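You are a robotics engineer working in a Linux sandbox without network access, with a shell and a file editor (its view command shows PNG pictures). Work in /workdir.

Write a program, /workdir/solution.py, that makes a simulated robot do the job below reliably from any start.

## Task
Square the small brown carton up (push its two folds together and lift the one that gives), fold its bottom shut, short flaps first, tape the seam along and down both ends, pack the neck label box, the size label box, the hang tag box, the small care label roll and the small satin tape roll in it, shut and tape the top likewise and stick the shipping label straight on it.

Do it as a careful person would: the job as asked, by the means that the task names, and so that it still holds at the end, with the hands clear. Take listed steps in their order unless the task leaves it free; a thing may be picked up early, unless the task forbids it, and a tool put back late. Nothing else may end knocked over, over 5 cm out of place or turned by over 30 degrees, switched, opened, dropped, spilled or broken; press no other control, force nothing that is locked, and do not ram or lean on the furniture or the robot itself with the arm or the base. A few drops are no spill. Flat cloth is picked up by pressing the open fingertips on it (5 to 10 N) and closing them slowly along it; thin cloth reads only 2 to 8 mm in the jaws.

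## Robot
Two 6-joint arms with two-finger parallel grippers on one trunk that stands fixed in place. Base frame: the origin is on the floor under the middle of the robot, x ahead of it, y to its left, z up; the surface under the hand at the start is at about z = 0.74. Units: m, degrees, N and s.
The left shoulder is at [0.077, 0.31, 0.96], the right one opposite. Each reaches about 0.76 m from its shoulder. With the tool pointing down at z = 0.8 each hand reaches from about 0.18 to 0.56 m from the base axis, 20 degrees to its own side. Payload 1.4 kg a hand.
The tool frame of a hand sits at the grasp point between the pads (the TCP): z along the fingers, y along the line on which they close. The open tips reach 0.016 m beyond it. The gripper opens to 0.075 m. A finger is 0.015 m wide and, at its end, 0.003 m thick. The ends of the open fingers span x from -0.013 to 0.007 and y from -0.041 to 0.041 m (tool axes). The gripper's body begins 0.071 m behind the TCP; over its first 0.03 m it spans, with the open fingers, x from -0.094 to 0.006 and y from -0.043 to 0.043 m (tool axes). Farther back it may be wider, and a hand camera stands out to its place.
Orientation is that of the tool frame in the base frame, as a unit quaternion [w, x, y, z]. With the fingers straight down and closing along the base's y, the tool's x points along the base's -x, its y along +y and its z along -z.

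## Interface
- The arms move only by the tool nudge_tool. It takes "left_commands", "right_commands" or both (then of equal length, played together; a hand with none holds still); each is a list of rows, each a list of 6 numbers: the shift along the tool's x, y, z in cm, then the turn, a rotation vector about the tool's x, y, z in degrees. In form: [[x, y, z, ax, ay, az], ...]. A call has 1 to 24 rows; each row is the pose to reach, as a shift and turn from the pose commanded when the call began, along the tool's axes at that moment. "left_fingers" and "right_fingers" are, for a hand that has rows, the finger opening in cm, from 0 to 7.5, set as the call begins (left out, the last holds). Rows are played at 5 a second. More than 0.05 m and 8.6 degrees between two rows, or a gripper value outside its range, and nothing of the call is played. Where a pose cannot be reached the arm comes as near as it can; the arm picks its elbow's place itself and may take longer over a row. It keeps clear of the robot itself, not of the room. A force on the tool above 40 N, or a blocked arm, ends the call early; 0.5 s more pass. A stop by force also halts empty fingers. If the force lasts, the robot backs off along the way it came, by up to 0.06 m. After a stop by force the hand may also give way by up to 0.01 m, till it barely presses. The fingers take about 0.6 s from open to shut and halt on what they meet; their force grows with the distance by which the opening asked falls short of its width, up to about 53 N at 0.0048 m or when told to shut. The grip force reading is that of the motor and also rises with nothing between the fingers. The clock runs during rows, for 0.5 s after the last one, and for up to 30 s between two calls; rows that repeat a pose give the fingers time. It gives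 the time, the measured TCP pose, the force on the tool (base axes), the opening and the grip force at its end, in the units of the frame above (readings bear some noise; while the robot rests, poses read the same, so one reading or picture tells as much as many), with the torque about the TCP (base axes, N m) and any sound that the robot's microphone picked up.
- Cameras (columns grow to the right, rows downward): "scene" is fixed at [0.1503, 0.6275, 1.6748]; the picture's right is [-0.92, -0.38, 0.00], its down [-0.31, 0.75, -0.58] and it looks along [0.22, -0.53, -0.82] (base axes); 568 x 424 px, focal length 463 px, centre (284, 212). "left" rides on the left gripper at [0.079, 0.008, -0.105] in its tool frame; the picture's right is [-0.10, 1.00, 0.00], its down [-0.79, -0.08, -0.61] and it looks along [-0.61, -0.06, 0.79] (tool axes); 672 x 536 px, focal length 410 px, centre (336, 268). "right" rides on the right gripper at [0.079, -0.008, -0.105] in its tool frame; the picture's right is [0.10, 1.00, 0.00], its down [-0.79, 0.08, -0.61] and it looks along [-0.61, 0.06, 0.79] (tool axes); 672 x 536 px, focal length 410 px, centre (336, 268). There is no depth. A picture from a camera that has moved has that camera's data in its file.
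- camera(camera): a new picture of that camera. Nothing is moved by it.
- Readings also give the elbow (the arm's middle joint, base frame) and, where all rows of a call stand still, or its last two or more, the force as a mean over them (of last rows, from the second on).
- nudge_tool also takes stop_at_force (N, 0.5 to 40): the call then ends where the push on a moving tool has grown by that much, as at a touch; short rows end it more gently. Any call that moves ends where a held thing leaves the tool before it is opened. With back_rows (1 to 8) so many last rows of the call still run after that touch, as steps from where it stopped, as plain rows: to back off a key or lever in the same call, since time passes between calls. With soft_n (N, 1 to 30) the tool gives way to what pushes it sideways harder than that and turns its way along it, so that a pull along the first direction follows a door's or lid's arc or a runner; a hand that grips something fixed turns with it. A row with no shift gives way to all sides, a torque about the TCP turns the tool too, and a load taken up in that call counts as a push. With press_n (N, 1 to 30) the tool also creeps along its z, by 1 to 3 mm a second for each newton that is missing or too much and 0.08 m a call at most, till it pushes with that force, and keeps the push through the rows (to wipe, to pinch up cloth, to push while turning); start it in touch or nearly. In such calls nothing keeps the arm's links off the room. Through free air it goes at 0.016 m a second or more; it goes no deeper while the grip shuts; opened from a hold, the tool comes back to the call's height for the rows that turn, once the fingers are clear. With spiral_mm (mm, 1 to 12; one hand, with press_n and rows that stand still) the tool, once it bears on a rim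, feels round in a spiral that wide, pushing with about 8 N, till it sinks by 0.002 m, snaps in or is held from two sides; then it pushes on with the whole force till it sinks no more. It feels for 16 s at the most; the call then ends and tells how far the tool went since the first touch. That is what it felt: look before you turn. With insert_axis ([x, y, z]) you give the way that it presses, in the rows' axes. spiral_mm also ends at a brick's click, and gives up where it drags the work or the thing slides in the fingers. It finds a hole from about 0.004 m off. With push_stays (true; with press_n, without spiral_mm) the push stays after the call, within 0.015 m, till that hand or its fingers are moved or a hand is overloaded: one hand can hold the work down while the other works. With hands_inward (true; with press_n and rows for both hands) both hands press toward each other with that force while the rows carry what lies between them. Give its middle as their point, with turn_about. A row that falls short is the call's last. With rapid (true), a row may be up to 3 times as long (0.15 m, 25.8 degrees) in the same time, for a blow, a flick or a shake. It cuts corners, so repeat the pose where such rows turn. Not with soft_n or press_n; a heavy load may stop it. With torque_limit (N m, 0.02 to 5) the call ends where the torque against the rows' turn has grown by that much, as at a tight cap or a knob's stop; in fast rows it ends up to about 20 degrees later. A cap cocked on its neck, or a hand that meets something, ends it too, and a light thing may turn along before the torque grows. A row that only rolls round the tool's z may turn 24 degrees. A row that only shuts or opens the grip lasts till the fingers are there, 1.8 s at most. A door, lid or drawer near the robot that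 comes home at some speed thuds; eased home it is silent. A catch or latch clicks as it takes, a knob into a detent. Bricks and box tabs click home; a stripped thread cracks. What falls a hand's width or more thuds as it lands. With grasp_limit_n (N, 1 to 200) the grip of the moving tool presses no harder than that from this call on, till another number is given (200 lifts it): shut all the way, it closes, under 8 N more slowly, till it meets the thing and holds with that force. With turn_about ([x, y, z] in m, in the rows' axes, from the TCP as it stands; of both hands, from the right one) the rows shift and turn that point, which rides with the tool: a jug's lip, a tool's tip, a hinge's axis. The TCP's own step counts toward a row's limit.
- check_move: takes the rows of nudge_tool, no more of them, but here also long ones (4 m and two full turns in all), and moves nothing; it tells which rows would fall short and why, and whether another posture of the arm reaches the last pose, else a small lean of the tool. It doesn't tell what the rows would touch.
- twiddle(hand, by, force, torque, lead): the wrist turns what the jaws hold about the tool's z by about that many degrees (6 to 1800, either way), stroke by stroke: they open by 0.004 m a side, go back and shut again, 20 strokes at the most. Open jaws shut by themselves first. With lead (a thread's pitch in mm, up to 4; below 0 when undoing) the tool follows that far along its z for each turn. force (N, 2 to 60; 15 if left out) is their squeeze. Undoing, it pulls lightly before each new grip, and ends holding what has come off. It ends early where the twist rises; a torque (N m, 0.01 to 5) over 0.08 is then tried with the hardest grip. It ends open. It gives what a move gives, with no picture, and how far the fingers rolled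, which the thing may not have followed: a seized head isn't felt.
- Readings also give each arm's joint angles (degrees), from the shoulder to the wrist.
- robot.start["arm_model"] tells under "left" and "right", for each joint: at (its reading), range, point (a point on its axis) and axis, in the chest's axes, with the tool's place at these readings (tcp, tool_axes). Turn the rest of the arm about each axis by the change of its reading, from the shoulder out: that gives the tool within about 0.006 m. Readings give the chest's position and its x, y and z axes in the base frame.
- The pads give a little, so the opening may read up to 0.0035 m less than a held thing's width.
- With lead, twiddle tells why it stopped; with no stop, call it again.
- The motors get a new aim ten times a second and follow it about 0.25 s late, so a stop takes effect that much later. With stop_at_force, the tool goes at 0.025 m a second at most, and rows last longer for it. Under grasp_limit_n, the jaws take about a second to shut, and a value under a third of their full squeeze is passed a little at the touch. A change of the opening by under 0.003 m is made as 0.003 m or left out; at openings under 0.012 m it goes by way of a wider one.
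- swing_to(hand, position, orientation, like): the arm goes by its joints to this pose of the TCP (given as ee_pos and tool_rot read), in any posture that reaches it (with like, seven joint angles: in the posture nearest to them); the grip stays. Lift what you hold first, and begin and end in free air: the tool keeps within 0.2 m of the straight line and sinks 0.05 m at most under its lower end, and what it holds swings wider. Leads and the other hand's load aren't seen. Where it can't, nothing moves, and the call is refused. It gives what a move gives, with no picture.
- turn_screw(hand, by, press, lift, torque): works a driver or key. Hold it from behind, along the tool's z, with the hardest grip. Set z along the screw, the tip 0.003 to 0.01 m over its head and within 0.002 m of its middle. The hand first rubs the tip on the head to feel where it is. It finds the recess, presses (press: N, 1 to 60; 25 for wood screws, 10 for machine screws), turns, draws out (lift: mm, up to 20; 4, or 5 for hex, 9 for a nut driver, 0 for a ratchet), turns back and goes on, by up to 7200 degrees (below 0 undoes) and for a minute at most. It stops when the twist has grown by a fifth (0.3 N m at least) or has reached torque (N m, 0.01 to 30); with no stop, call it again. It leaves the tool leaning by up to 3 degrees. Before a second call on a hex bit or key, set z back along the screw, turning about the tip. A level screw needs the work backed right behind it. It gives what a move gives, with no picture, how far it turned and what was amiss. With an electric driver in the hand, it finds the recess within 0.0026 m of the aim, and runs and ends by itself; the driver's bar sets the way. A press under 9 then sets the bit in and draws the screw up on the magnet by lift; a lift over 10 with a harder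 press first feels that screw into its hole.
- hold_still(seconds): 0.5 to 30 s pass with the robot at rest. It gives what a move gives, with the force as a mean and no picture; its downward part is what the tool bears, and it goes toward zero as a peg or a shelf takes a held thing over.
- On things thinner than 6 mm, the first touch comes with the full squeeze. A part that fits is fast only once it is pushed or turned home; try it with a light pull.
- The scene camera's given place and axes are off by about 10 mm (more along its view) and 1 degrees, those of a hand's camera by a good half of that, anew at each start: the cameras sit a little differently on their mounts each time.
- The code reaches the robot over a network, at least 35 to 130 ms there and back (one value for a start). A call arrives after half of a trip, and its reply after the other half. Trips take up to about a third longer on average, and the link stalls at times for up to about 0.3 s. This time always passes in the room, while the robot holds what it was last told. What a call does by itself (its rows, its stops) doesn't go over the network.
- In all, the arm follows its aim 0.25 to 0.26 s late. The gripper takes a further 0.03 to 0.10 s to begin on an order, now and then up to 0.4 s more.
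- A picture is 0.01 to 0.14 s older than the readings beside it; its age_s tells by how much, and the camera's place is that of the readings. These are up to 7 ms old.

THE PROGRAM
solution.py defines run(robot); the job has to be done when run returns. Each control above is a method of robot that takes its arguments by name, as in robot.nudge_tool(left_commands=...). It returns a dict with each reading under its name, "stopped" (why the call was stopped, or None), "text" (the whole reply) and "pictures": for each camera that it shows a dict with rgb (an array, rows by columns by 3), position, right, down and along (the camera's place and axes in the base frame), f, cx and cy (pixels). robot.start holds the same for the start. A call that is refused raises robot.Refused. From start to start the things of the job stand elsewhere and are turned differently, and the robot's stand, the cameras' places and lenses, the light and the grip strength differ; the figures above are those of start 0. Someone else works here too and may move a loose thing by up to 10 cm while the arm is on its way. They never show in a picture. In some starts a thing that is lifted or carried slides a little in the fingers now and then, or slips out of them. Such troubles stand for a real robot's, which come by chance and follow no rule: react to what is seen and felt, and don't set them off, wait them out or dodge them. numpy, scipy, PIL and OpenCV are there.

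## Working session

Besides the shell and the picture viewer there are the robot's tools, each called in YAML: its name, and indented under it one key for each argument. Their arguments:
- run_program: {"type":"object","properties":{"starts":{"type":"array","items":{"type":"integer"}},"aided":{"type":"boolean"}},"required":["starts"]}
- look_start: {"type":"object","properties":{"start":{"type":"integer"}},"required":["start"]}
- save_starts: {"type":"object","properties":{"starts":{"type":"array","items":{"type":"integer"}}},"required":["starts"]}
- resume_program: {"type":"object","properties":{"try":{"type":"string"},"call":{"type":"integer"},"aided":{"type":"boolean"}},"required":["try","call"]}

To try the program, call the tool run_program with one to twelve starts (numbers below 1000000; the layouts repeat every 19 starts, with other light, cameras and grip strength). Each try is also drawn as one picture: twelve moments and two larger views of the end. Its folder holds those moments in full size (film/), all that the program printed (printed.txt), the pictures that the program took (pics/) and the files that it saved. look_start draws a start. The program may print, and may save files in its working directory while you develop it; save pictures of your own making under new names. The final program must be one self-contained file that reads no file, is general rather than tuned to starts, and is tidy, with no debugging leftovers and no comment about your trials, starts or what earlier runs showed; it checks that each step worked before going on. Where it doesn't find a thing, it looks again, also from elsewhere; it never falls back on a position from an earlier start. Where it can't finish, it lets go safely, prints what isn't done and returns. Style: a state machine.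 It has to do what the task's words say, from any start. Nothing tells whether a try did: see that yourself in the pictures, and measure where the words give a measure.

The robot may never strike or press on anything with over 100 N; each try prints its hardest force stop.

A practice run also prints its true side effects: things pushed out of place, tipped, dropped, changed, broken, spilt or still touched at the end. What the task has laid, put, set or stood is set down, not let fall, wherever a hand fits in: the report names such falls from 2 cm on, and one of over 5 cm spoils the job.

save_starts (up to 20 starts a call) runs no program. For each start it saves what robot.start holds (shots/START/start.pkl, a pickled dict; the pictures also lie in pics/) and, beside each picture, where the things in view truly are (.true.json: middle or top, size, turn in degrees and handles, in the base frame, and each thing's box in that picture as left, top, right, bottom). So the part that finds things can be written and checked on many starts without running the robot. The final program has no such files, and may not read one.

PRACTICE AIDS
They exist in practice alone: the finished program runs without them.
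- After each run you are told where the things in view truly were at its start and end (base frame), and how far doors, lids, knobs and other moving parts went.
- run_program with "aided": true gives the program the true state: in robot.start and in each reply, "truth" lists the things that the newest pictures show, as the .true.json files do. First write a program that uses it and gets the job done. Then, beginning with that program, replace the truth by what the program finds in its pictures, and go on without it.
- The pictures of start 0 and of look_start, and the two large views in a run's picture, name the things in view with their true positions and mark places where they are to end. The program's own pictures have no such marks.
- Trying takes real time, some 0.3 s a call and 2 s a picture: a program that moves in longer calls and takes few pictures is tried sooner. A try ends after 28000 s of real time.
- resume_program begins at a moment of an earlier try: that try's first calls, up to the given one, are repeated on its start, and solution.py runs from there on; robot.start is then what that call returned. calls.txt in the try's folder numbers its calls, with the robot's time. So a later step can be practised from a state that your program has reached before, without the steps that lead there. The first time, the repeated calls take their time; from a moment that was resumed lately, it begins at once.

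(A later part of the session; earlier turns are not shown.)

run_program:
  starts: [0]
  aided: true

```text
start 0: the program ran to its end; ended at 18 s after 10 calls; force stops 0; side effects: none; picture: runs/002_start0/film.png
truly, at the start (base frame, m): small brown carton middle [0.391, -0.098, 0.742], turned -87.0 degrees; neck label box middle [0.6, -0.098, 0.757], turned 15.0 degrees; small brown carton inside top [0.347, -0.1, 0.818], turned -87.0 degrees; size label box middle [0.469, 0.23, 0.755], turned -1.0 degrees; hang tag box middle [0.553, 0.065, 0.758], turned -7.0 degrees; small care label roll middle [0.398, 0.107, 0.756], turned 32.0 degrees; small satin tape roll middle [0.622, 0.155, 0.756], turned -75.0 degrees; shipping label middle [0.736, -0.398, 0.815], turned -77.0 degrees; small brown carton back bottom flap middle [0.31, -0.252, 0.751], turned to 0.0 degrees (shut 90.0, open 0.0); small brown carton back wall middle [0.399, -0.248, 0.751], turned to 178.0 degrees (shut 90.0, open 0.0); small brown carton front bottom flap middle [0.303, -0.103, 0.742], turned to 0.0 degrees (shut 90.0, open 0.0); small brown carton left bottom flap middle [0.305, -0.067, 0.748], turned to 0.0 degrees (shut 90.0, open 0.0); small brown carton left wall middle [0.39, -0.063, 0.748], turned to 2.0 degrees (shut 90.0, open 0.0); small brown carton back top flap middle [0.488, -0.243, 0.751], turned to 0.0 degrees (shut 90.0, open 0.0); small brown carton front top flap middle [0.48, -0.094, 0.742], turned to 0.0 degrees (shut 90.0, open 0.0); small brown carton left top flap middle [0.475, -0.059, 0.748], turned to 0.0 degrees (shut 90.0, open 0.0)
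truly, at the end (base frame, m): small brown carton middle [0.394, -0.099, 0.742], turned -88.0 degrees; neck label box middle [0.6, -0.098, 0.757], turned 15.0 degrees; small brown carton inside top [0.349, -0.1, 0.818], turned -88.0 degrees; size label box middle [0.469, 0.23, 0.755], turned -1.0 degrees; hang tag box middle [0.553, 0.065, 0.758], turned -7.0 degrees; small care label roll middle [0.398, 0.107, 0.756], turned 32.0 degrees; small satin tape roll middle [0.622, 0.155, 0.756], turned -75.0 degrees; shipping label middle [0.736, -0.398, 0.815], turned -77.0 degrees; small brown carton right bottom flap middle [0.314, -0.286, 0.744], turned to 0.1 degrees (shut 90.0, open 0.0); small brown carton back bottom flap middle [0.309, -0.251, 0.751], turned to 0.2 degrees (shut 90.0, open 0.0); small brown carton back wall middle [0.398, -0.249, 0.751], turned to 178.0 degrees (shut 90.0, open 0.0); small brown carton back top flap middle [0.487, -0.247, 0.751], turned to 0.0 degrees (shut 90.0, open 0.0); small brown carton front bottom flap middle [0.305, -0.101, 0.742], turned to 0.0 degrees (shut 90.0, open 0.0); small brown carton left bottom flap middle [0.308, -0.066, 0.748], turned to 0.0 degrees (shut 90.0, open 0.0); small brown carton front top flap middle [0.483, -0.097, 0.742], turned to 0.0 degrees (shut 90.0, open 0.0); small brown carton left wall middle [0.393, -0.064, 0.748], turned to 2.0 degrees (shut 90.0, open 0.0)
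truly, parts that move: small brown carton back bottom flap turns from 90 (shut) to 0 (open) degrees: 0 at the start, 0 to 0.2 on the way, 0.2 at the end; small brown carton back wall turns from 90 (shut) to 0 (open) degrees: 178 at the start, 178 to 178 on the way, 178 at the end; small brown carton front bottom flap turns from 90 (shut) to 0 (open) degrees: 0 at the start, 0 to 0 on the way, 0 at the end; small brown carton left bottom flap turns from 90 (shut) to 0 (open) degrees: 0 at the start, 0 to 0 on the way, 0 at the end; small brown carton left wall turns from 90 (shut) to 0 (open) degrees: 2 at the start, 2 to 2 on the way, 2 at the end; small brown carton back top flap turns from 90 (shut) to 0 (open) degrees: 0 at the start, 0 to 0 on the way, 0 at the end; small brown carton front top flap turns from 90 (shut) to 0 (open) degrees: 0 at the start, 0 to 0 on the way, 0 at the end; small brown carton left top flap turns from 90 (shut) to 0 (open) degrees: 0 at the start, 0 to 0 on the way, 0 at the end
0.169, 0.367, 1.2008]
right_ee_pos: [0.3551, -0.3492, 0.7627]
right_tool_rot: [0.006, 0.005, 1.0, -0.002]
right_wrist_force: [0.1, 0.8, 1.8]
right_moment: [-0.06, -0.06, 0.04]
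right_grip_width: 0.0
right_grasp_force: 34.5
right_joint angles: [-8.3, 32.5, 0.0, 116.5, 30.3, 90.1, -7.7]
right_elbow: [0.2199, -0.3231, 1.183]
right joints allow a turn about the tool's z of: [130.0, -110.0]
chest position: [-0.0002, 0.0, 0.96]
chest axes: [[1.0, 0.0, 0.0001], [0.0, 1.0, -0.0001], [-0.0001, 0.0001, 1.0]]
stopped in row 22 (right hand): the force on the tool changed by as much as was asked; the commanded pose now lies on the row's line, as far along as the tool got stopped in row 22 (right hand): the force on the tool changed by as much as was asked; the commanded pose now lies on the row's line, as far along as the tool got
21.011699199676514 time_s: 17.7
left_ee_pos: [0.3429, 0.5012, 0.9528]
left_tool_rot: [0.004, -0.009, 1.0, 0.01]
left_wrist_force: [-0.3, 0.3, -0.5]
left_mean force: [-0.2, 0.06, 0.0]
left_moment: [0.01, -0.05, -0.01]
left_grip_width: 0.0749
left_grasp_force: 0.1
left_joint angles: [-31.4, 24.1, 0.0, 81.3, 73.5, 90.6, -30.5]
left_elbow: [0.169, 0.367, 1.2008]
right_ee_pos: [0.355, -0.3492, 0.7628]
right_tool_rot: [0.006, 0.005, 1.0, -0.002]
right_wrist_force: [0.1, 0.8, 1.8]
right_mean force: [-0.27, 0.38, 1.78]
right_moment: [-0.06, -0.06, 0.01]
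right_grip_width: 0.0
right_grasp_force: 35.4
right_joint angles: [-8.3, 32.5, 0.0, 116.5, 30.3, 90.1, -7.7]
right_elbow: [0.2199, -0.3231, 1.183]
right joints allow a turn about the tool's z of: [130.0, -110.0]
chest position: [-0.0001, -0.0001, 0.96]
chest axes: [[1.0, 0.0, 0.0], [0.0, 1.0, -0.0001], [0.0, 0.0001, 1.0]]
22.57863426208496 time_s: 18.4
left_ee_pos: [0.3429, 0.5012, 0.9529]
left_tool_rot: [0.004, -0.009, 1.0, 0.01]
left_wrist_force: [-0.2, 0.3, -0.3]
left_moment: [0.01, 0.01, -0.03]
left_grip_width: 0.0749
left_grasp_force: 0.1
left_joint angles: [-31.4, 24.1, 0.0, 81.3, 73.5, 90.6, -30.5]
left_elbow: [0.169, 0.367, 1.2008]
right_ee_pos: [0.35, -0.3484, 0.7716]
right_tool_rot: [-0.003, 0.005, 1.0, -0.001]
right_wrist_force: [-0.3, 0.5, -3.9]
right_moment: [0.01, -0.07, -0.01]
right_grip_width: 0.0
right_grasp_force: 35.1
right_joint angles: [-8.3, 31.1, 0.0, 116.4, 32.7, 90.1, -7.7]
right_elbow: [0.215, -0.3222, 1.186]
right joints allow a turn about the tool's z of: [130.0, -110.0]
chest position: [-0.0001, -0.0001, 0.96]
chest axes: [[1.0, 0.0, 0.0], [0.0, 1.0, 0.0], [0.0, 0.0, 1.0]]
```

```bash
cd /workdir; ls -R runs | head -60; cat runs/002_start0/calls.txt; grep -v -E '^(left_|chest|right_(moment|elbow|grasp))' runs/002_start0/printed.txt | cut -c1-700 | head -70
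```

```text
runs:
002_start0

runs/002_start0:
calls.txt
film
film.png
pics
printed.txt
solution.py

runs/002_start0/film:
00_0s.png
01_0s.png
02_4s.png
03_4s.png
04_4s.png
05_4s.png
06_17s.png
07_17s.png
08_17s.png
09_17s.png
10_18s.png
11_18s.png

runs/002_start0/pics:
000_left.json
000_left.png
000_right.json
000_right.png
000_scene.json
000_scene.png
004_scene.json
004_scene.png
1 2.6 s nudge_tool
2 2.7 s check_move
3 3.8 s hold_still
4 3.8 s camera
5 5.4 s nudge_tool
6 6.2 s nudge_tool
7 7.6 s swing_to
8 16.8 s nudge_tool
9 17.7 s nudge_tool
10 18.4 s nudge_tool
/workdir/runs/002_start0 ['.link', 'solution.py', 'printed.txt', 'pics'] 3.13.15 (main, Aug  5 2026, 12:25:43) [GCC 15.3.0]
True ['Refused', 'start']
['stopped', 'text', 'time_s', 'left_ee_pos', 'left_tool_rot', 'left_wrist_force', 'left_moment', 'left_grip_width', 'left_grasp_force', 'left_joint angles', 'left_elbow', 'right_ee_pos', 'right_tool_rot', 'right_wrist_force', 'right_moment', 'right_grip_width', 'right_grasp_force', 'right_joint angles', 'right_elbow', 'chest position', 'chest axes', 'truth', 'pictures', 'arm_model']
3.57978892326355 {'stopped': None, 'time_s': 2.6, 'left_ee_pos': [0.343, 0.5011, 0.9528], 'left_tool_rot': [0.004, -0.009, 1.0, 0.01], 'left_wrist_force': [0.5, -1.0, -0.2], 'left_moment': [0.0, 0.02, -0.01], 'left_grip_width': 0.0749, 'left_grasp_force': 0.0, 'left_joint angles': [-31.4, 24.1, 0.0, 81.3, 73.5, 90.6, -30.5], 'left_elbow': [0.169, 0.367, 1.2008], 'right_ee_pos': [0.3453, -0.2907, 0.9488], 'right_tool_rot': [-0.012, 0.002, 1.0, 0.002], 'right_wrist_force': [7.7, 1.9, 3.1], 'right_moment': [-0.04, 0.08, -0.06], 'right_grip_width': 0.0749, 'right_grasp_force': 0.1, 'right_joint angles': [1.5, 14.1, 0.0, 96.0, 71.3, 89.8, 1.7], 'right_elbow': [0.1439, -0.2978, 1.2161],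 "right joi
time_s: 2.6
right_ee_pos: [0.3453, -0.2907, 0.9488]
right_tool_rot: [-0.012, 0.002, 1.0, 0.002]
right_wrist_force: [7.7, 1.9, 3.1]
right_grip_width: 0.0749
right_joint angles: [1.5, 14.1, 0.0, 96.0, 71.3, 89.8, 1.7]
right joints allow a turn about the tool's z of: [120.0, -120.0]
['small brown carton', 'neck label box', 'small brown carton inside', 'size label box', 'hang tag box', 'small care label roll', 'small satin tape roll', 'shipping label', 'small brown carton back bottom flap', 'small brown carton back wall', 'small brown carton back top flap', 'small brown carton front bottom flap', 'small brown carton left bottom flap', 'small brown carton left wall', 'small brown carton front top flap', 'small brown carton left top flap']
0.3457632064819336 {'stopped': None, 'text': 'right hand would fall short: row 1 (row 1: joint 4 at its end (1 is at the shoulder); short by 0.179 m and 0.0 degrees; no clear posture reaches the last pose from here)', 'right hand would fall short': 'row 1 (row 1: joint 4 at its end (1 is at the shoulder); short by 0.179 m and 0.0 degrees; no clear posture reaches the last pose from here)', 'truth': [{'name': 'small brown carton', 'centre': [0.391, -0.098, 0.742], 'size': [0.22, 0.101, 0.004], 'yaw': -87.0, 'tilt': 0, 'foot_top_z': [0.74, 0.743]}, {'name': 'neck label box', 'centre': [0.6, -0.098, 0.757], 'size': [0.09, 0.05, 0.034], 'yaw': 15.0, 'tilt': 0, 'foot_top_z': [0.74, 0.774]}, {'nam
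1.434687852859497 time_s: 3.8
right_ee_pos: [0.3453, -0.2911, 0.9488]
right_tool_rot: [-0.012, -0.002, 1.0, 0.002]
right_wrist_force: [6.2, 0.7, 1.8]
right_mean force: [7.34, 1.48, 1.87]
right_grip_width: 0.0749
right_joint angles: [1.5, 14.1, 0.0, 96.0, 71.2, 89.8, 1.2]
1.1404240131378174 taken ['stopped', 'text', 'taken', 'truth', 'pictures'] ['small brown carton', 'neck label box', 'small brown carton inside', 'size label box', 'hang tag box', 'small care label roll', 'small satin tape roll', 'shipping label', 'small brown carton back bottom flap', 'small brown carton back wall', 'small brown carton back top flap', 'small brown carton front bottom flap', 'small brown carton left bottom flap', 'small brown carton left wall', 'small brown carton front top flap', 'small brown carton left top flap']
2.327188730239868 time_s: 5.4
right_ee_pos: [0.4792, -0.2883, 0.9531]
right_tool_rot: [0.012, -0.003, 1.0, 0.002]
right_wrist_force: [-11.8, 0.9, -4.1]
right_grip_width: 0.0749
right_joint angles: [1.4, 46.2, 0.0, 45.8, 86.6, 89.8, 1.1]
right hand out of reach, approached as far as the arm can: row 5 (row 5: joint 4 at its end (1 is at the shoulder); short by 0.018 m and 0.0 degrees)
right joints allow a turn about the tool's z of: [120.0, -120.0]
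3.416598320007324 time_s: 6.2
right_ee_pos: [0.4765, -0.2884, 0.9536]
right_tool_rot: [0.007, -0.003, 1.0, 0.002]
right_wrist_force: [-6.7, 0.9, -2.3]
right_mean force: [-8.14, 1.26, -2.92]
right_grip_width: 0.0749
right_joint angles: [1.4, 46.2, 0.0, 45.8, 87.2, 89.8, 1.0]
right joints allow a turn about the tool's z of: [120.0, -120.0]
5.628891468048096 time_s: 7.6
right_ee_pos: [0.3452, -0.347, 0.9509]
right_tool_rot: [-0.017, 0.009, 1.0, 0.002]
right_wrist_force: [4.9, 0.1, 2.1]
right_grip_width: 0.0749
right_joint angles: [-8.2, 15.4, 0.0, 94.1, 72.5, 90.1, -7.2]
18.648336172103882 time_s: 16.8
right_ee_pos: [0.3551, -0.3492, 0.7627]
right_tool_rot: [0.006, 0.005, 1.0, -0.002]
right_wrist_force: [0.1, 0.8, 1.8]
right_grip_width: 0.0
right_joint angles: [-8.3, 32.5, 0.0, 116.5, 30.3, 90.1, -7.7]
right joints allow a turn about the tool's z of: [130.0, -110.0]
stopped in row 22 (right hand): the force on the tool changed by as much as was asked; the commanded pose now lies on the row's line, as far along as the tool got stopped in row 22 (right hand): the force on the tool changed by as much as was asked; the commanded pose now lies on the row's line, as far along as the tool got
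21.011699199676514 time_s: 17.7
right_ee_pos: [0.355, -0.3492, 0.7628]
right_tool_rot: [0.006, 0.005, 1.0, -0.002]
right_wrist_force: [0.1, 0.8, 1.8]
right_mean force: [-0.27, 0.38, 1.78]
right_grip_width: 0.0
right_joint angles: [-8.3, 32.5, 0.0, 116.5, 30.3, 90.1, -7.7]
right joints allow a turn about the tool's z of: [130.0, -110.0]
22.57863426208496 time_s: 18.4
right_ee_pos: [0.35, -0.3484, 0.7716]
right_tool_rot: [-0.003, 0.005, 1.0, -0.001]
right_wrist_force: [-0.3, 0.5, -3.9]
right_grip_width: 0.0
right_joint angles: [-8.3, 31.1, 0.0, 116.4, 32.7, 90.1, -7.7]
right joints allow a turn about the tool's z of: [130.0, -110.0]
```

```bash
cd /workdir; cat > dev/base0.py <<'EOF'
"""Exploration library."""
import math, pickle, os
import numpy as np
from scipy.spatial.transform import Rotation as Rot
rad, deg = np.radians, np.degrees
EX, EY, EZ = np.eye(3)
def V(*a): return np.array(a, float)
def unit(v): v=np.asarray(v,float); return v/np.linalg.norm(v)
def rot(axis, angle): return Rot.from_rotvec(unit(axis)*rad(angle)).as_matrix()
def rotvec(R): return Rot.from_matrix(R).as_rotvec()
def pose(R, p):
    T=np.eye(4); T[:3,:3]=R; T[:3,3]=p; return T
def inv(T): return pose(T[:3,:3].T, -T[:3,:3].T@T[:3,3])
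def frame(z, x):
    z=unit(z); x=unit(np.asarray(x,float)-np.dot(x,z)*z); return np.column_stack([x,np.cross(z,x),z])
def q2R(q): return Rot.from_quat([q[1],q[2],q[3],q[0]]).as_matrix()
def R2q(R):
    q=Rot.from_matrix(R).as_quat(); return [float(q[3]),float(q[0]),float(q[1]),float(q[2])]
def down(yaw=0, pitch=0, roll=0):
    """tool down; yaw about z; pitch>0 leans the tips away (along yaw direction); roll>0 leans tips to the left"""
    return rot(EZ,yaw)@rot(EY,-pitch)@rot(EX,roll)@np.diag([-1.,1,-1])
def shift(T,d): T=T.copy(); T[:3,3]+=d; return T
def blend(A,B,t):
    return pose(A[:3,:3]@Rot.from_rotvec(t*rotvec(A[:3,:3].T@B[:3,:3])).as_matrix(), A[:3,3]*(1-t)+B[:3,3]*t)
def gap(A,B): return np.linalg.norm(A[:3,3]-B[:3,3]), deg(np.linalg.norm(rotvec(A[:3,:3].T@B[:3,:3])))
def line(A,B,step=0.03,turn=7.0,n=None):
    d,a=gap(A,B); n=n or max(1,math.ceil(max(d/step,a/turn)))
    return [blend(A,B,(i+1)/n) for i in range(n)]
def path(A,ways,step=0.03,turn=7.0):
    out=[]
    for B in ways:
        out+=line(A,B,step,turn); A=B
    return out
LO=V(-148,-88,2,-88,2,-118); HI=V(173,118,175,88,178,118)
L0,L1,L2,L3,LA,LB,BEND=0.02,0.264,0.2522,0.0726,0.1665,0.0445,13.77
def fk_all(side,q):
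    s=1 if side=='left' else -1
    yaw=-s*rad(q[0]); r=V(math.cos(yaw),math.sin(yaw),0); n=V(-r[1],r[0],0)
    d=lambda a: r*math.sin(rad(a))+EZ*math.cos(rad(a))
    B=V(0.06,s*0.3,0.96); S=B+L0*r; E=S+L1*d(q[1]); F=E+L2*d(q[1]+q[2]-BEND)
    u=d(q[1]+q[2]+q[3]); w=d(q[1]+q[2]+q[3]+90); W=F+L3*u
    b=s*rad(q[4]-90); z=u*math.cos(b)+n*math.sin(b); y0=np.cross(z,w)
    c=-s*rad(q[5]); x=w*math.cos(c)+y0*math.sin(c)
    T=pose(np.column_stack([x,np.cross(z,x),z]), W+LA*z+LB*x)
    axes=[-s*EZ,n,n,n,-s*w,-s*z]; pts=[B,S,E,F,W,W]
    return T,axes,pts
def fk(side,q): return fk_all(side,q)[0]
def jac(side,q):
    T,axes,pts=fk_all(side,q)
    return np.array([np.r_[np.cross(a,T[:3,3]-p),a] for a,p in zip(axes,pts)]).T
def ik(side,T):
    s=1 if side=='left' else -1
    x,z,p=T[:3,0],T[:3,2],T[:3,3]
    W=p-LA*z-LB*x-V(0.06,s*0.3,0.96)
    yaw=math.atan2(W[1],W[0]); r=V(math.cos(yaw),math.sin(yaw),0); n=V(-r[1],r[0],0)
    b=math.asin(np.clip(z@n,-1,1)); a=math.atan2(z@r,z[2])%(2*math.pi)
    fr=W@r-L0-L3*math.sin(a); fz=W[2]-L3*math.cos(a)
    c=(fr*fr+fz*fz-L1*L1-L2*L2)/(2*L1*L2)
    if abs(c)>1: return None
    e=math.acos(c); q2=math.atan2(fr,fz)-math.atan2(L2*math.sin(e),L1+L2*c)
    w=r*math.cos(a)-EZ*math.sin(a)
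    q6=-s*math.atan2(x@np.cross(z,w),x@w)
    q3=deg(e)+BEND
    return V(-s*deg(yaw),deg(q2),q3,deg(a)-deg(q2)-q3,90+s*deg(b),deg(q6))
def margin(side,T):
    q=ik(side,T)
    if q is None: return -99
    return min(np.min(q-LO),np.min(HI-q),q[2]-BEND-8)
SIDES=('left','right')
class Bot:
    def __init__(s,robot,cmd=None):
        s.robot=robot; s.log=[]; s.take(robot.start)
        s.cmd={h:s.meas[h].copy() for h in SIDES}; s.n=0
    def take(s,r):
        if 'truth' in r: s.truth={t['name'].replace('small brown carton','c'):t for t in r['truth']}
        if 'left_ee_pos' not in r: return
        s.r=r; s.t=r['time_s']
        s.meas={h:pose(q2R(r[h+'_tool_rot']),r[h+'_ee_pos']) for h in SIDES}
        s.q={h:np.delete(np.array(r[h+'_joint angles']),2) for h in SIDES}
        s.F={h:np.array(r.get(h+'_mean force',r[h+'_wrist_force'])) for h in SIDES}
        s.M={h:np.array(r[h+'_moment']) for h in SIDES}
        s.w={h:r[h+'_grip_width'] for h in SIDES}
    def note(s):
        s.log.append({h:(s.cmd[h].copy(),s.meas[h].copy(),s.q[h].copy(),s.F[h].copy(),s.M[h].copy()) for h in SIDES})
    def swing(s,h,T):
        r=s.robot.swing_to(hand=h,position=[float(v) for v in T[:3,3]],orientation=R2q(T[:3,:3]))
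        s.take(r); s.cmd[h]=T.copy()
        if r['stopped']: print('swing stopped',r['stopped'])
        s.note(); return r
    def rows(s,h,poses):
        I=inv(s.cmd[h]); out=[]
        for P in poses:
            D=I@P; out.append([float(v) for v in np.r_[D[:3,3]*100,deg(rotvec(D[:3,:3]))]])
        return out
    def play(s,left=None,right=None,lf=None,rf=None,**kw):
        P={h:list(p) for h,p in (('left',left),('right',right)) if p is not None}
        for h,f in (('left',lf),('right',rf)):
            if f is not None and h not in P: P[h]=[s.cmd[h]]
        n=max(len(p) for p in P.values())
        for h in P:
            P[h]+=[P[h][-1]]*(n-len(P[h]))
            m=min(margin(h,T) for T in P[h])
            if m<0: print('!! margin',h,round(m,1),[ (i,None if ik(h,T) is None else ik(h,T).round()) for i,T in enumerate(P[h]) if margin(h,T)<0][:1])
        for i in range(0,n,24):
            a={h+'_commands':s.rows(h,P[h][i:i+24]) for h in P}
            if i==0:
                if lf is not None: a['left_fingers']=lf*100
                if rf is not None: a['right_fingers']=rf*100
            r=s.robot.nudge_tool(**a,**kw); s.take(r)
            for h in P: s.cmd[h]=P[h][i:i+24][-1].copy()
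            extra=[l for l in r['text'].split('\n') if not l.startswith(('left_','right_','chest','time_s')) and 'joints allow' not in l]
            if extra: print('  >',extra)
            if r['stopped']: return r
            s.note()
        return r
    def go(s,left=None,right=None,step=0.03,turn=7.0,**kw):
        a={}
        for h,T in (('left',left),('right',right)):
            if T is not None: a[h]=path(s.cmd[h],T if isinstance(T,list) else [T],step,turn)
        return s.play(**a,**kw)
    def pic(s,cam):
        r=s.robot.camera(camera=cam); s.take(r); return r['pictures'][cam]
    def wait(s,t=0.5):
        r=s.robot.hold_still(seconds=t); s.take(r); s.note(); return r
    def show(s,tag='',hands=SIDES):
        for h in hands:
            print(f'{tag} t={s.t} {h[0]} p={s.meas[h][:3,3].round(4)} err_mm={((s.meas[h]-s.cmd[h])[:3,3]*1000).round(1)} rot={deg(rotvec(s.meas[h][:3,:3]@s.cmd[h][:3,:3].T)).round(1)} F={s.F[h].round(1)} M={s.M[h].round(2)} w={s.w[h]}')
    def save(s): pickle.dump(s.log,open('log.pkl','wb'))
EOF
python3 - <<'EOF'
import sys,pickle; sys.path.insert(0,'/workdir/dev')
from base0 import *
np.set_printoptions(suppress=True,precision=4)
E=[]
for k in range(19):
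    d=pickle.load(open(f'/workdir/shots/{k}/start.pkl','rb'))
    for h in SIDES:
        m=d['arm_model'][h]; q=np.delete(np.array(m['at']),2)
        T,ax,pts=fk_all(h,q)
        e=inv(T)@pose(np.array(m['tool_axes']).T,np.array(m['tcp'])+V(0,0,.96))
        ax2=np.delete(np.array(m['axis']),2,0)
        E.append(np.r_[e[:3,3]*1000,deg(rotvec(e[:3,:3])),np.abs(ik(h,T)-q).max(),np.abs(ax2-np.array(ax)).max()])
print(np.mean(E,0),np.std(E,0))
EOF
```

```text
[-0.5332  0.0069  1.2436  0.0001  0.0006 -0.0003  0.      0.0001] [0.0309 0.0404 0.0329 0.0033 0.0044 0.0035 0.     0.    ]
```

```bash
cd /workdir; sed -i 's/0.0726,0.1665,0.0445,13.77/0.0726,0.16774,0.04397,13.77/' dev/base0.py; cat > solution.py <<'EOF'
import sys; sys.path.insert(0,'/workdir/dev')
from base0 import *
np.set_printoptions(suppress=True,precision=4,linewidth=200)
def run(robot):
    b=Bot(robot)
    def visit(h,T,cams):
        print(h,ik(h,T),margin(h,T))
        b.go(**{h:T}); b.show('',[h])
        for c in cams: b.pic(c)
    visit('right',pose(down(20,55),V(0.62,-0.1,0.93)),['right'])
    visit('right',pose(down(10,40),V(0.66,-0.1,0.87)),['right'])
    visit('right',pose(down(-10,20),V(0.60,-0.4,0.92)),[])
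    visit('right',pose(down(-10,25),V(0.69,-0.42,0.87)),['right'])
    visit('right',pose(down(-25,0),V(0.50,-0.52,0.88)),['right','scene'])
    print({k:v for k,v in b.truth.items() if 'gun' in k or 'feeder' in k})
    b.save()
EOF
```

```text
(no output)
```

run_program:
  starts: [0]
  aided: true

```text
start 0: the program ran to its end; ended at 10 s after 10 calls; force stops 0; side effects: none; picture: runs/003_start0/film.png
truly, at the start (base frame, m): small brown carton middle [0.391, -0.098, 0.742], turned -87.0 degrees; neck label box middle [0.6, -0.098, 0.757], turned 15.0 degrees; small brown carton inside top [0.347, -0.1, 0.818], turned -87.0 degrees; size label box middle [0.469, 0.23, 0.755], turned -1.0 degrees; hang tag box middle [0.553, 0.065, 0.758], turned -7.0 degrees; small care label roll middle [0.398, 0.107, 0.756], turned 32.0 degrees; small satin tape roll middle [0.622, 0.155, 0.756], turned -75.0 degrees; shipping label middle [0.736, -0.398, 0.815], turned -77.0 degrees; small brown carton back bottom flap middle [0.31, -0.252, 0.751], turned to 0.0 degrees (shut 90.0, open 0.0); small brown carton back wall middle [0.399, -0.248, 0.751], turned to 178.0 degrees (shut 90.0, open 0.0); small brown carton front bottom flap middle [0.303, -0.103, 0.742], turned to 0.0 degrees (shut 90.0, open 0.0); small brown carton left bottom flap middle [0.305, -0.067, 0.748], turned to 0.0 degrees (shut 90.0, open 0.0); small brown carton left wall middle [0.39, -0.063, 0.748], turned to 2.0 degrees (shut 90.0, open 0.0); small brown carton back top flap middle [0.488, -0.243, 0.751], turned to 0.0 degrees (shut 90.0, open 0.0); small brown carton front top flap middle [0.48, -0.094, 0.742], turned to 0.0 degrees (shut 90.0, open 0.0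); small brown carton left top flap middle [0.475, -0.059, 0.748], turned to 0.0 degrees (shut 90.0, open 0.0)
truly, at the end (base frame, m): small brown carton middle [0.391, -0.098, 0.742], turned -87.0 degrees; neck label box middle [0.6, -0.098, 0.757], turned 15.0 degrees; small brown carton inside top [0.347, -0.1, 0.818], turned -87.0 degrees; size label box middle [0.469, 0.23, 0.755], turned -1.0 degrees; hang tag box middle [0.553, 0.065, 0.758], turned -7.0 degrees; small care label roll middle [0.398, 0.107, 0.756], turned 32.0 degrees; small satin tape roll middle [0.622, 0.155, 0.756], turned -75.0 degrees; shipping label middle [0.736, -0.398, 0.815], turned -77.0 degrees; red tape gun middle [0.553, -0.574, 0.769], turned -13.0 degrees; small brown carton right wall middle [0.401, -0.283, 0.744], turned to 2.0 degrees (shut 90.0, open 0.0); small brown carton right top flap middle [0.486, -0.279, 0.744], turned to -0.0 degrees (shut 90.0, open 0.0); small brown carton back wall middle [0.399, -0.248, 0.751], turned to 178.0 degrees (shut 90.0, open 0.0); small brown carton back top flap middle [0.488, -0.243, 0.751], turned to 0.0 degrees (shut 90.0, open 0.0); small brown carton back bottom flap middle [0.31, -0.252, 0.751], turned to 0.0 degrees (shut 90.0, open 0.0); label feeder middle [0.768, -0.391, 0.777], turned -77.0 degrees; small brown carton front top flap middle [0.48, -0.094, 0.742], turned to 0.0 degrees (shut 90.0, open 0.0)
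truly, parts that move: small brown carton back bottom flap turns from 90 (shut) to 0 (open) degrees: 0 at the start, 0 to 0 on the way, 0 at the end; small brown carton back wall turns from 90 (shut) to 0 (open) degrees: 178 at the start, 178 to 178 on the way, 178 at the end; small brown carton front bottom flap turns from 90 (shut) to 0 (open) degrees: 0 at the start, 0 to 0 on the way, 0 at the end; small brown carton left bottom flap turns from 90 (shut) to 0 (open) degrees: 0 at the start, 0 to 0 on the way, 0 at the end; small brown carton left wall turns from 90 (shut) to 0 (open) degrees: 2 at the start, 2 to 2 on the way, 2 at the end; small brown carton back top flap turns from 90 (shut) to 0 (open) degrees: 0 at the start, 0 to 0 on the way, 0 at the end; small brown carton front top flap turns from 90 (shut) to 0 (open) degrees: 0 at the start, 0 to 0 on the way, 0 at the end; small brown carton left top flap turns from 90 (shut) to 0 (open) degrees: 0 at the start, 0 to 0 on the way, 0 at the end
right [19.5733 37.2176 81.8086  5.9746 89.6505 -0.2447] 60.03856176540964
 t=2.6 r p=[ 0.6068 -0.1073  0.9224] err_mm=[-13.2  -7.3  -7.6] rot=[-0.6  3.1 -1.6] F=[-10.1  -2.8  -0.5] M=[-0.03  0.12 -0.09] w=0.0749
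right [19.5492 66.0191 34.2512 40.1229 96.1214  7.3432] 12.481240850853435
 t=3.9 r p=[ 0.67   -0.0947  0.8831] err_mm=[10.   5.3 13.1] rot=[ 1.3 -3.8  1.8] F=[-12.1  -4.7  -1.8] M=[ 0.02 -0.09  0.11] w=0.0749
right None -99
!! margin right -99 [(9, None)]
  > ["right hand out of reach, approached as far as the arm can: row 10 (row 10: the arm can't take that pose from this posture; short by 0.005 m and 0.0 degrees)"]
 t=6.6 r p=[ 0.6128 -0.3697  0.9247] err_mm=[12.8 30.3  4.7] rot=[-0.8 -5.1  1. ] F=[-6.1 -0.1 -1.2] M=[ 0.06 -0.09 -0.1 ] w=0.0749
right None -99
!! margin right -99 [(0, None)]
  > ["right hand out of reach, approached as far as the arm can: row 1 (row 1: the arm can't take that pose from this posture; short by 0.023 m and 1.0 degrees)"]
 t=7.4 r p=[ 0.6068 -0.3693  0.9206] err_mm=[-83.2  50.7  50.6] rot=[0.5 1.6 1. ] F=[-6.2  1.5  0.8] M=[-0.06 -0.08 -0.13] w=0.0749
right None -99
!! margin right -99 [(0, None)]
 t=9.7 r p=[ 0.428  -0.4756  0.9169] err_mm=[-72.   44.4  36.9] rot=[0.9 2.3 1.3] F=[ 9.7 -4.4  0.7] M=[ 0.03 -0.12 -0.13] w=0.0749
{'red tape gun': {'name': 'red tape gun', 'centre': [0.553, -0.574, 0.769], 'size': [0.307, 0.125, 0.058], 'yaw': -13.0, 'tilt': 0, 'foot_top_z': [0.74, 0.798], 'handles': [[0.458, -0.57, 0.769]]}, 'label feeder': {'name': 'label feeder', 'centre': [0.768, -0.391, 0.777], 'size': [0.12, 0.118, 0.075], 'yaw': -77.0, 'tilt': 0, 'foot_top_z': [0.74, 0.815]}}
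```

```bash
cd /workdir; ls runs/003_start0/pics/*.png; cat > dev/mont.py <<'EOF'
import sys,glob
from PIL import Image, ImageDraw
# usage: mont.py out cols scale files...
out,cols,sc=sys.argv[1],int(sys.argv[2]),float(sys.argv[3]); fs=sys.argv[4:]
ims=[Image.open(f).convert('RGB') for f in fs]
W=int(max(i.width for i in ims)*sc); H=int(max(i.height for i in ims)*sc)
rows=(len(ims)+cols-1)//cols
M=Image.new('RGB',(W*cols,H*rows))
for k,(f,i) in enumerate(zip(fs,ims)):
    s=min(W/i.width,H/i.height); i=i.resize((int(i.width*s),int(i.height*s)),Image.LANCZOS)
    ImageDraw.Draw(i).text((3,2),f.split('/')[-1][:-4],fill=(255,255,0))
    M.paste(i,((k%cols)*W,(k//cols)*H))
M.save(out)
EOF
python3 dev/mont.py tmp/a.png 2 1.2 $(ls runs/003_start0/pics/*_right.png | tail -4)
```

```text
runs/003_start0/pics/000_left.png
runs/003_start0/pics/000_right.png
runs/003_start0/pics/000_scene.png
runs/003_start0/pics/002_right.png
runs/003_start0/pics/004_right.png
runs/003_start0/pics/008_right.png
runs/003_start0/pics/010_right.png
runs/003_start0/pics/011_scene.png
```

View /workdir/tmp/a.png

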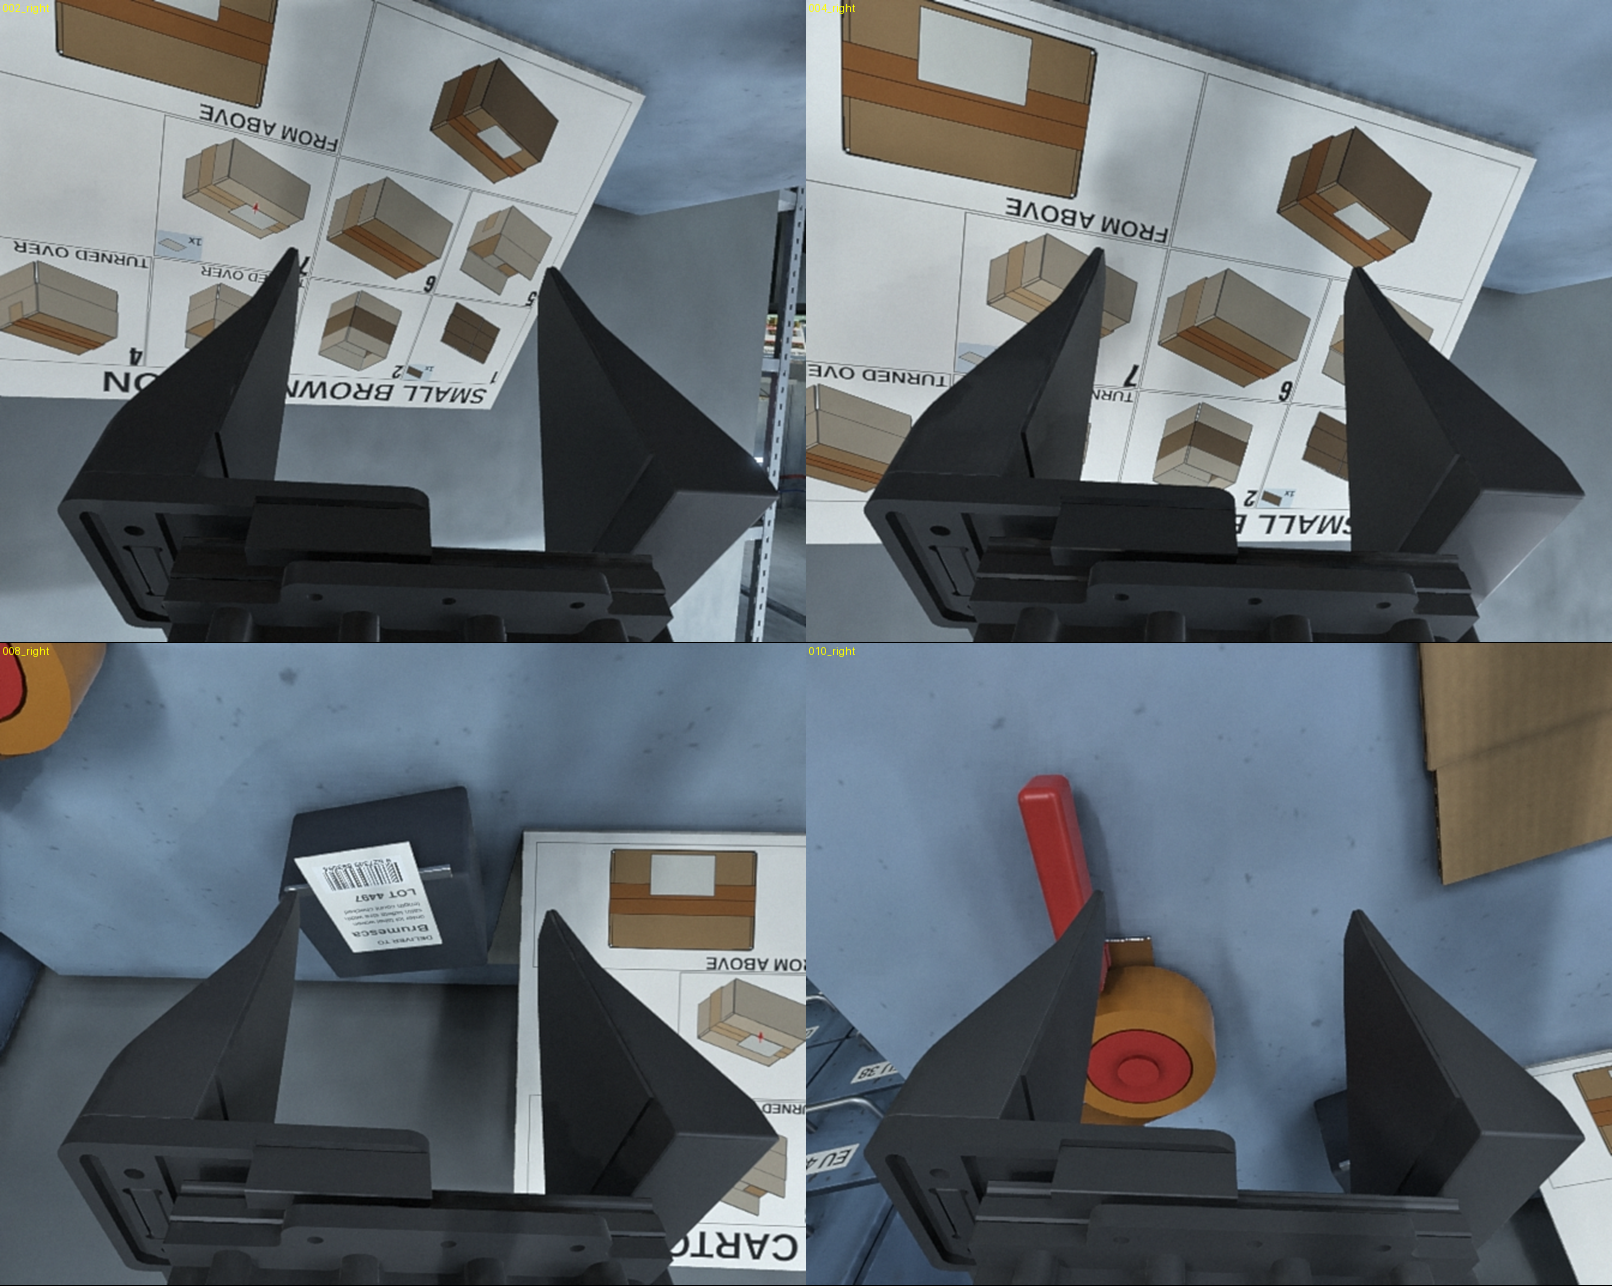

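```bash
cd /workdir; python3 - <<'EOF'
import cv2, numpy as np
a=cv2.imread('runs/003_start0/pics/002_right.png')[:360,:560]; a=cv2.rotate(a,cv2.ROTATE_180); a=cv2.resize(a,None,fx=2.6,fy=2.6,interpolation=cv2.INTER_CUBIC); cv2.imwrite('tmp/a.png',a)
EOF
```

```text
(no output)
```

View /workdir/tmp/a.png

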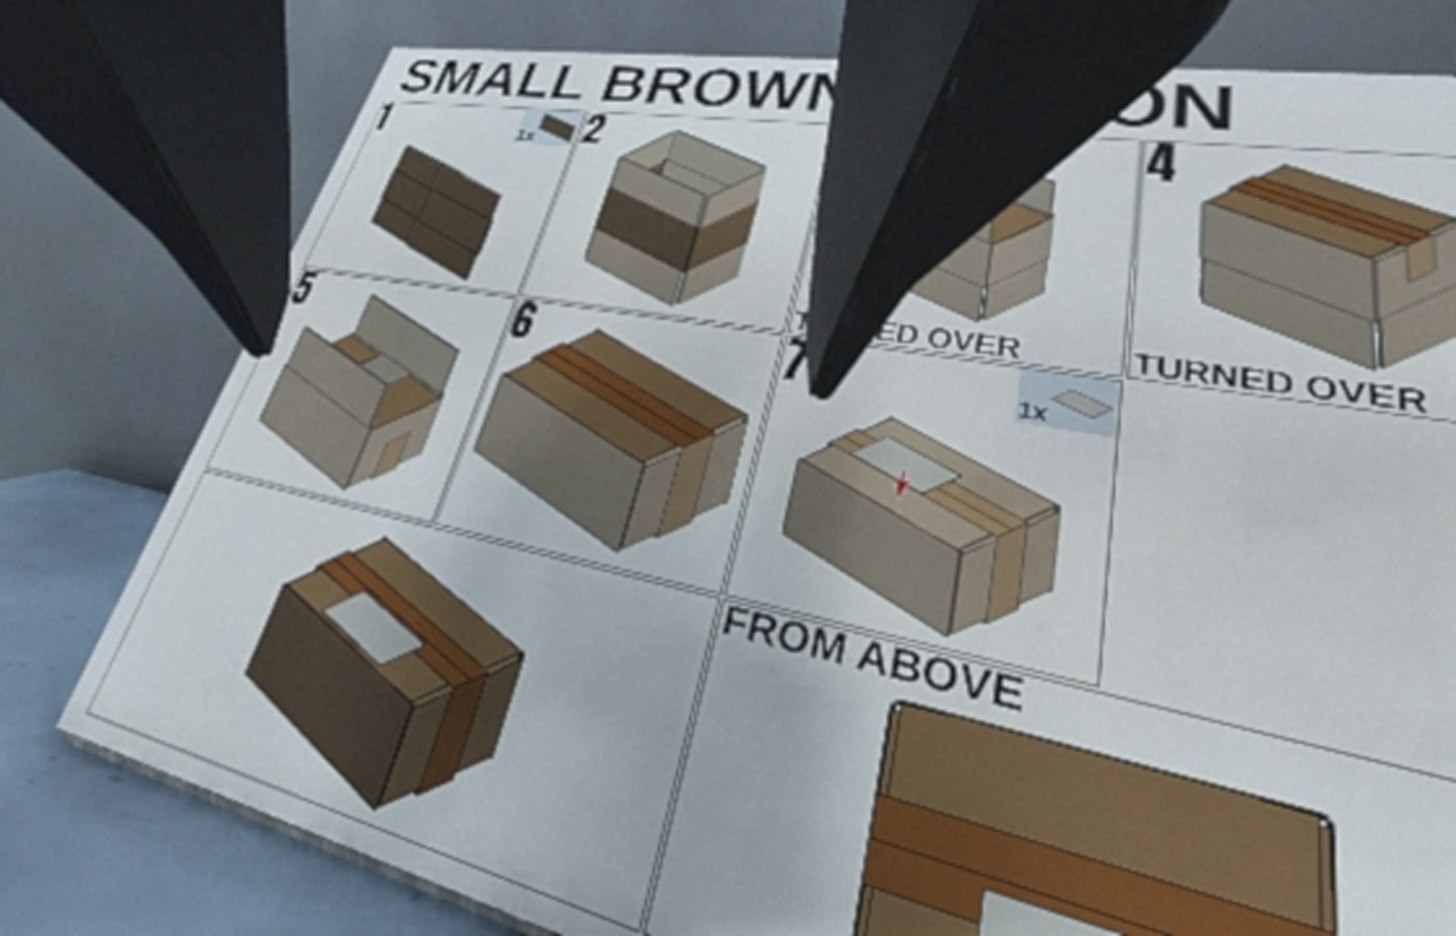

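```bash
cd /workdir; cat >> dev/base0.py <<'EOF'
CAMP={'left':V(0.079,0.008,-0.105),'right':V(0.079,-0.008,-0.105)}
CAMR={'left':frame(V(-.61,-.06,.79),V(-.10,1,0)),'right':frame(V(-.61,.06,.79),V(.10,1,0))}
def look(h,target,R,dist,u=336,v=150):
    ray=unit(V((u-336)/410.,(v-268)/410.,1))
    c=np.asarray(target)-dist*(R@CAMR[h]@ray)
    return pose(R,c-R@CAMP[h])
EOF
cat > solution.py <<'EOF'
import sys; sys.path.insert(0,'/workdir/dev')
from base0 import *
np.set_printoptions(suppress=True,precision=4,linewidth=200)
def run(robot):
    b=Bot(robot)
    def visit(h,T,cams):
        print(h,T[:3,3],ik(h,T),margin(h,T))
        if margin(h,T)<0: return
        b.go(**{h:T}); b.wait(); b.show('',[h])
        for c in cams: b.pic(c)
    H=V(0.50,-0.54,0.78)
    visit('right',look('right',V(0.39,-0.5,0.78),down(-20,-15),0.30,v=170),['right'])
    visit('right',look('right',H,down(-30,-18),0.20),['right'])
    visit('right',look('right',H,down(-90,0,-10),0.21),['right'])
    visit('right',look('right',H,down(-120,20,-10),0.22),['right'])
    visit('right',look('right',H+V(0,0,.05),down(-40,0,0),0.22),[])
    visit('right',look('right',H,down(45,0,0),0.21),['right'])
    visit('right',look('right',V(.32,-.49,.77),down(60,10,0),0.23),['right'])
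    print({k:v for k,v in b.truth.items() if 'gun' in k or 'feeder' in k})
    rng=np.random.default_rng(0)
    for i in range(14):
        P={}
        for h,s in (('left',1),('right',-1)):
            while True:
                T=pose(down(rng.uniform(-50,50),rng.uniform(-10,70),rng.uniform(-25,25)),V(rng.uniform(.3,.55),s*rng.uniform(.15,.4),rng.uniform(.92,1.05)))
                if min(margin(h,X) for X in line(b.cmd[h],T))>5: break
            P[h]=T
        b.go(**P)
        b.play(**{h:[b.cmd[h]]*3 for h in SIDES})
    b.save()
EOF
```

```text
(no output)
```

run_program:
  starts: [11]
  aided: true

```text
start 11: the program ran to its end; ended at 52 s after 31 calls; force stops 0; side effects: none; picture: runs/004_start11/film.png
truly, at the start (base frame, m): small brown carton middle [0.417, -0.082, 0.742], turned -86.0 degrees; neck label box middle [0.559, 0.243, 0.757], turned 61.0 degrees; small brown carton inside top [0.372, -0.085, 0.818], turned -86.0 degrees; size label box middle [0.266, 0.254, 0.755], turned -112.0 degrees; hang tag box middle [0.353, 0.115, 0.758], turned 98.0 degrees; small care label roll middle [0.385, 0.277, 0.756], turned 178.0 degrees; small satin tape roll middle [0.517, 0.112, 0.756], turned 46.0 degrees; shipping label middle [0.599, -0.407, 0.815], turned -103.0 degrees; red tape gun middle [0.382, -0.491, 0.769], turned -11.0 degrees; small brown carton left bottom flap middle [0.33, -0.052, 0.748], turned to 0.0 degrees (shut 90.0, open 0.0); small brown carton right bottom flap middle [0.343, -0.272, 0.744], turned to -0.0 degrees (shut 90.0, open 0.0); small brown carton left wall middle [0.414, -0.047, 0.748], turned to 2.0 degrees (shut 90.0, open 0.0); small brown carton back bottom flap middle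 [0.337, -0.237, 0.751], turned to 0.0 degrees (shut 90.0, open 0.0); small brown carton front bottom flap middle [0.328, -0.088, 0.742], turned to 0.0 degrees (shut 90.0, open 0.0); small brown carton right wall middle [0.428, -0.267, 0.744], turned to 2.0 degrees (shut 90.0, open 0.0); small brown carton left top flap middle [0.499, -0.042, 0.748], turned to 0.0 degrees (shut 90.0, open 0.0)
truly, at the end (base frame, m): small brown carton middle [0.417, -0.082, 0.742], turned -86.0 degrees; neck label box middle [0.559, 0.243, 0.757], turned 61.0 degrees; small brown carton inside top [0.372, -0.085, 0.818], turned -86.0 degrees; size label box middle [0.266, 0.254, 0.755], turned -112.0 degrees; hang tag box middle [0.353, 0.115, 0.758], turned 98.0 degrees; small care label roll middle [0.385, 0.277, 0.756], turned 178.0 degrees; small satin tape roll middle [0.517, 0.112, 0.756], turned 46.0 degrees; shipping label middle [0.599, -0.407, 0.815], turned -103.0 degrees; small brown carton back wall middle [0.426, -0.232, 0.751], turned to 178.0 degrees (shut 90.0, open 0.0); small brown carton right wall middle [0.428, -0.267, 0.744], turned to 2.0 degrees (shut 90.0, open 0.0); small brown carton back top flap middle [0.515, -0.226, 0.751], turned to 0.0 degrees (shut 90.0, open 0.0); small brown carton right top flap middle [0.513, -0.261, 0.744], turned to -0.0 degrees (shut 90.0, open 0.0); small brown carton right bottom flap middle [0.343, -0.272, 0.744], turned to -0.0 degrees (shut 90.0, open 0.0); small brown carton back bottom flap middle [0.337, -0.237, 0.751], turned to 0.0 degrees (shut 90.0, open 0.0); label feeder middle [0.631, -0.415, 0.777], turned -103.0 degrees; red tape gun middle [0.382, -0.491, 0.769], turned -11.0 degrees
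truly, parts that move: small brown carton left bottom flap turns from 90 (shut) to 0 (open) degrees: 0 at the start, 0 to 0 on the way, 0 at the end; small brown carton right bottom flap turns from 90 (shut) to 0 (open) degrees: -0 at the start, -0 to -0 on the way, -0 at the end; small brown carton left wall turns from 90 (shut) to 0 (open) degrees: 2 at the start, 2 to 2 on the way, 2 at the end; small brown carton back bottom flap turns from 90 (shut) to 0 (open) degrees: 0 at the start, 0 to 0 on the way, 0 at the end; small brown carton front bottom flap turns from 90 (shut) to 0 (open) degrees: 0 at the start, 0 to 0 on the way, 0 at the end; small brown carton right wall turns from 90 (shut) to 0 (open) degrees: 2 at the start, 2 to 2 on the way, 2 at the end; small brown carton left top flap turns from 90 (shut) to 0 (open) degrees: 0 at the start, 0 to 0 on the way, 0 at the end; small brown carton back wall turns from 90 (shut) to 0 (open) degrees: 178 at the start, 178 to 178 on the way, 178 at the end
right [ 0.3895 -0.5041  0.954 ] None -99
right [ 0.5263 -0.5543  0.8552] None -99
right [ 0.5161 -0.5415  0.8686] None -99
right [ 0.5328 -0.518   0.8712] None -99
right [ 0.4984 -0.5385  0.9293] None -99
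right [ 0.5008 -0.5386  0.87  ] None -99
right [ 0.3079 -0.5114  0.876 ] [-37.9898  15.5778 109.8153  56.0109  80.0981 -98.1114] 19.88856177250861
 t=3.4 r p=[ 0.3091 -0.5125  0.883 ] err_mm=[ 1.2 -1.1  7. ] rot=[-1.  -0.2 -0.2] F=[0.5 0.5 2.8] M=[ 0.    0.11 -0.13] w=0.075
{'red tape gun': {'name': 'red tape gun', 'centre': [0.382, -0.491, 0.769], 'size': [0.307, 0.125, 0.058], 'yaw': -11.0, 'tilt': 0, 'foot_top_z': [0.74, 0.798], 'handles': [[0.287, -0.49, 0.769]]}}
```

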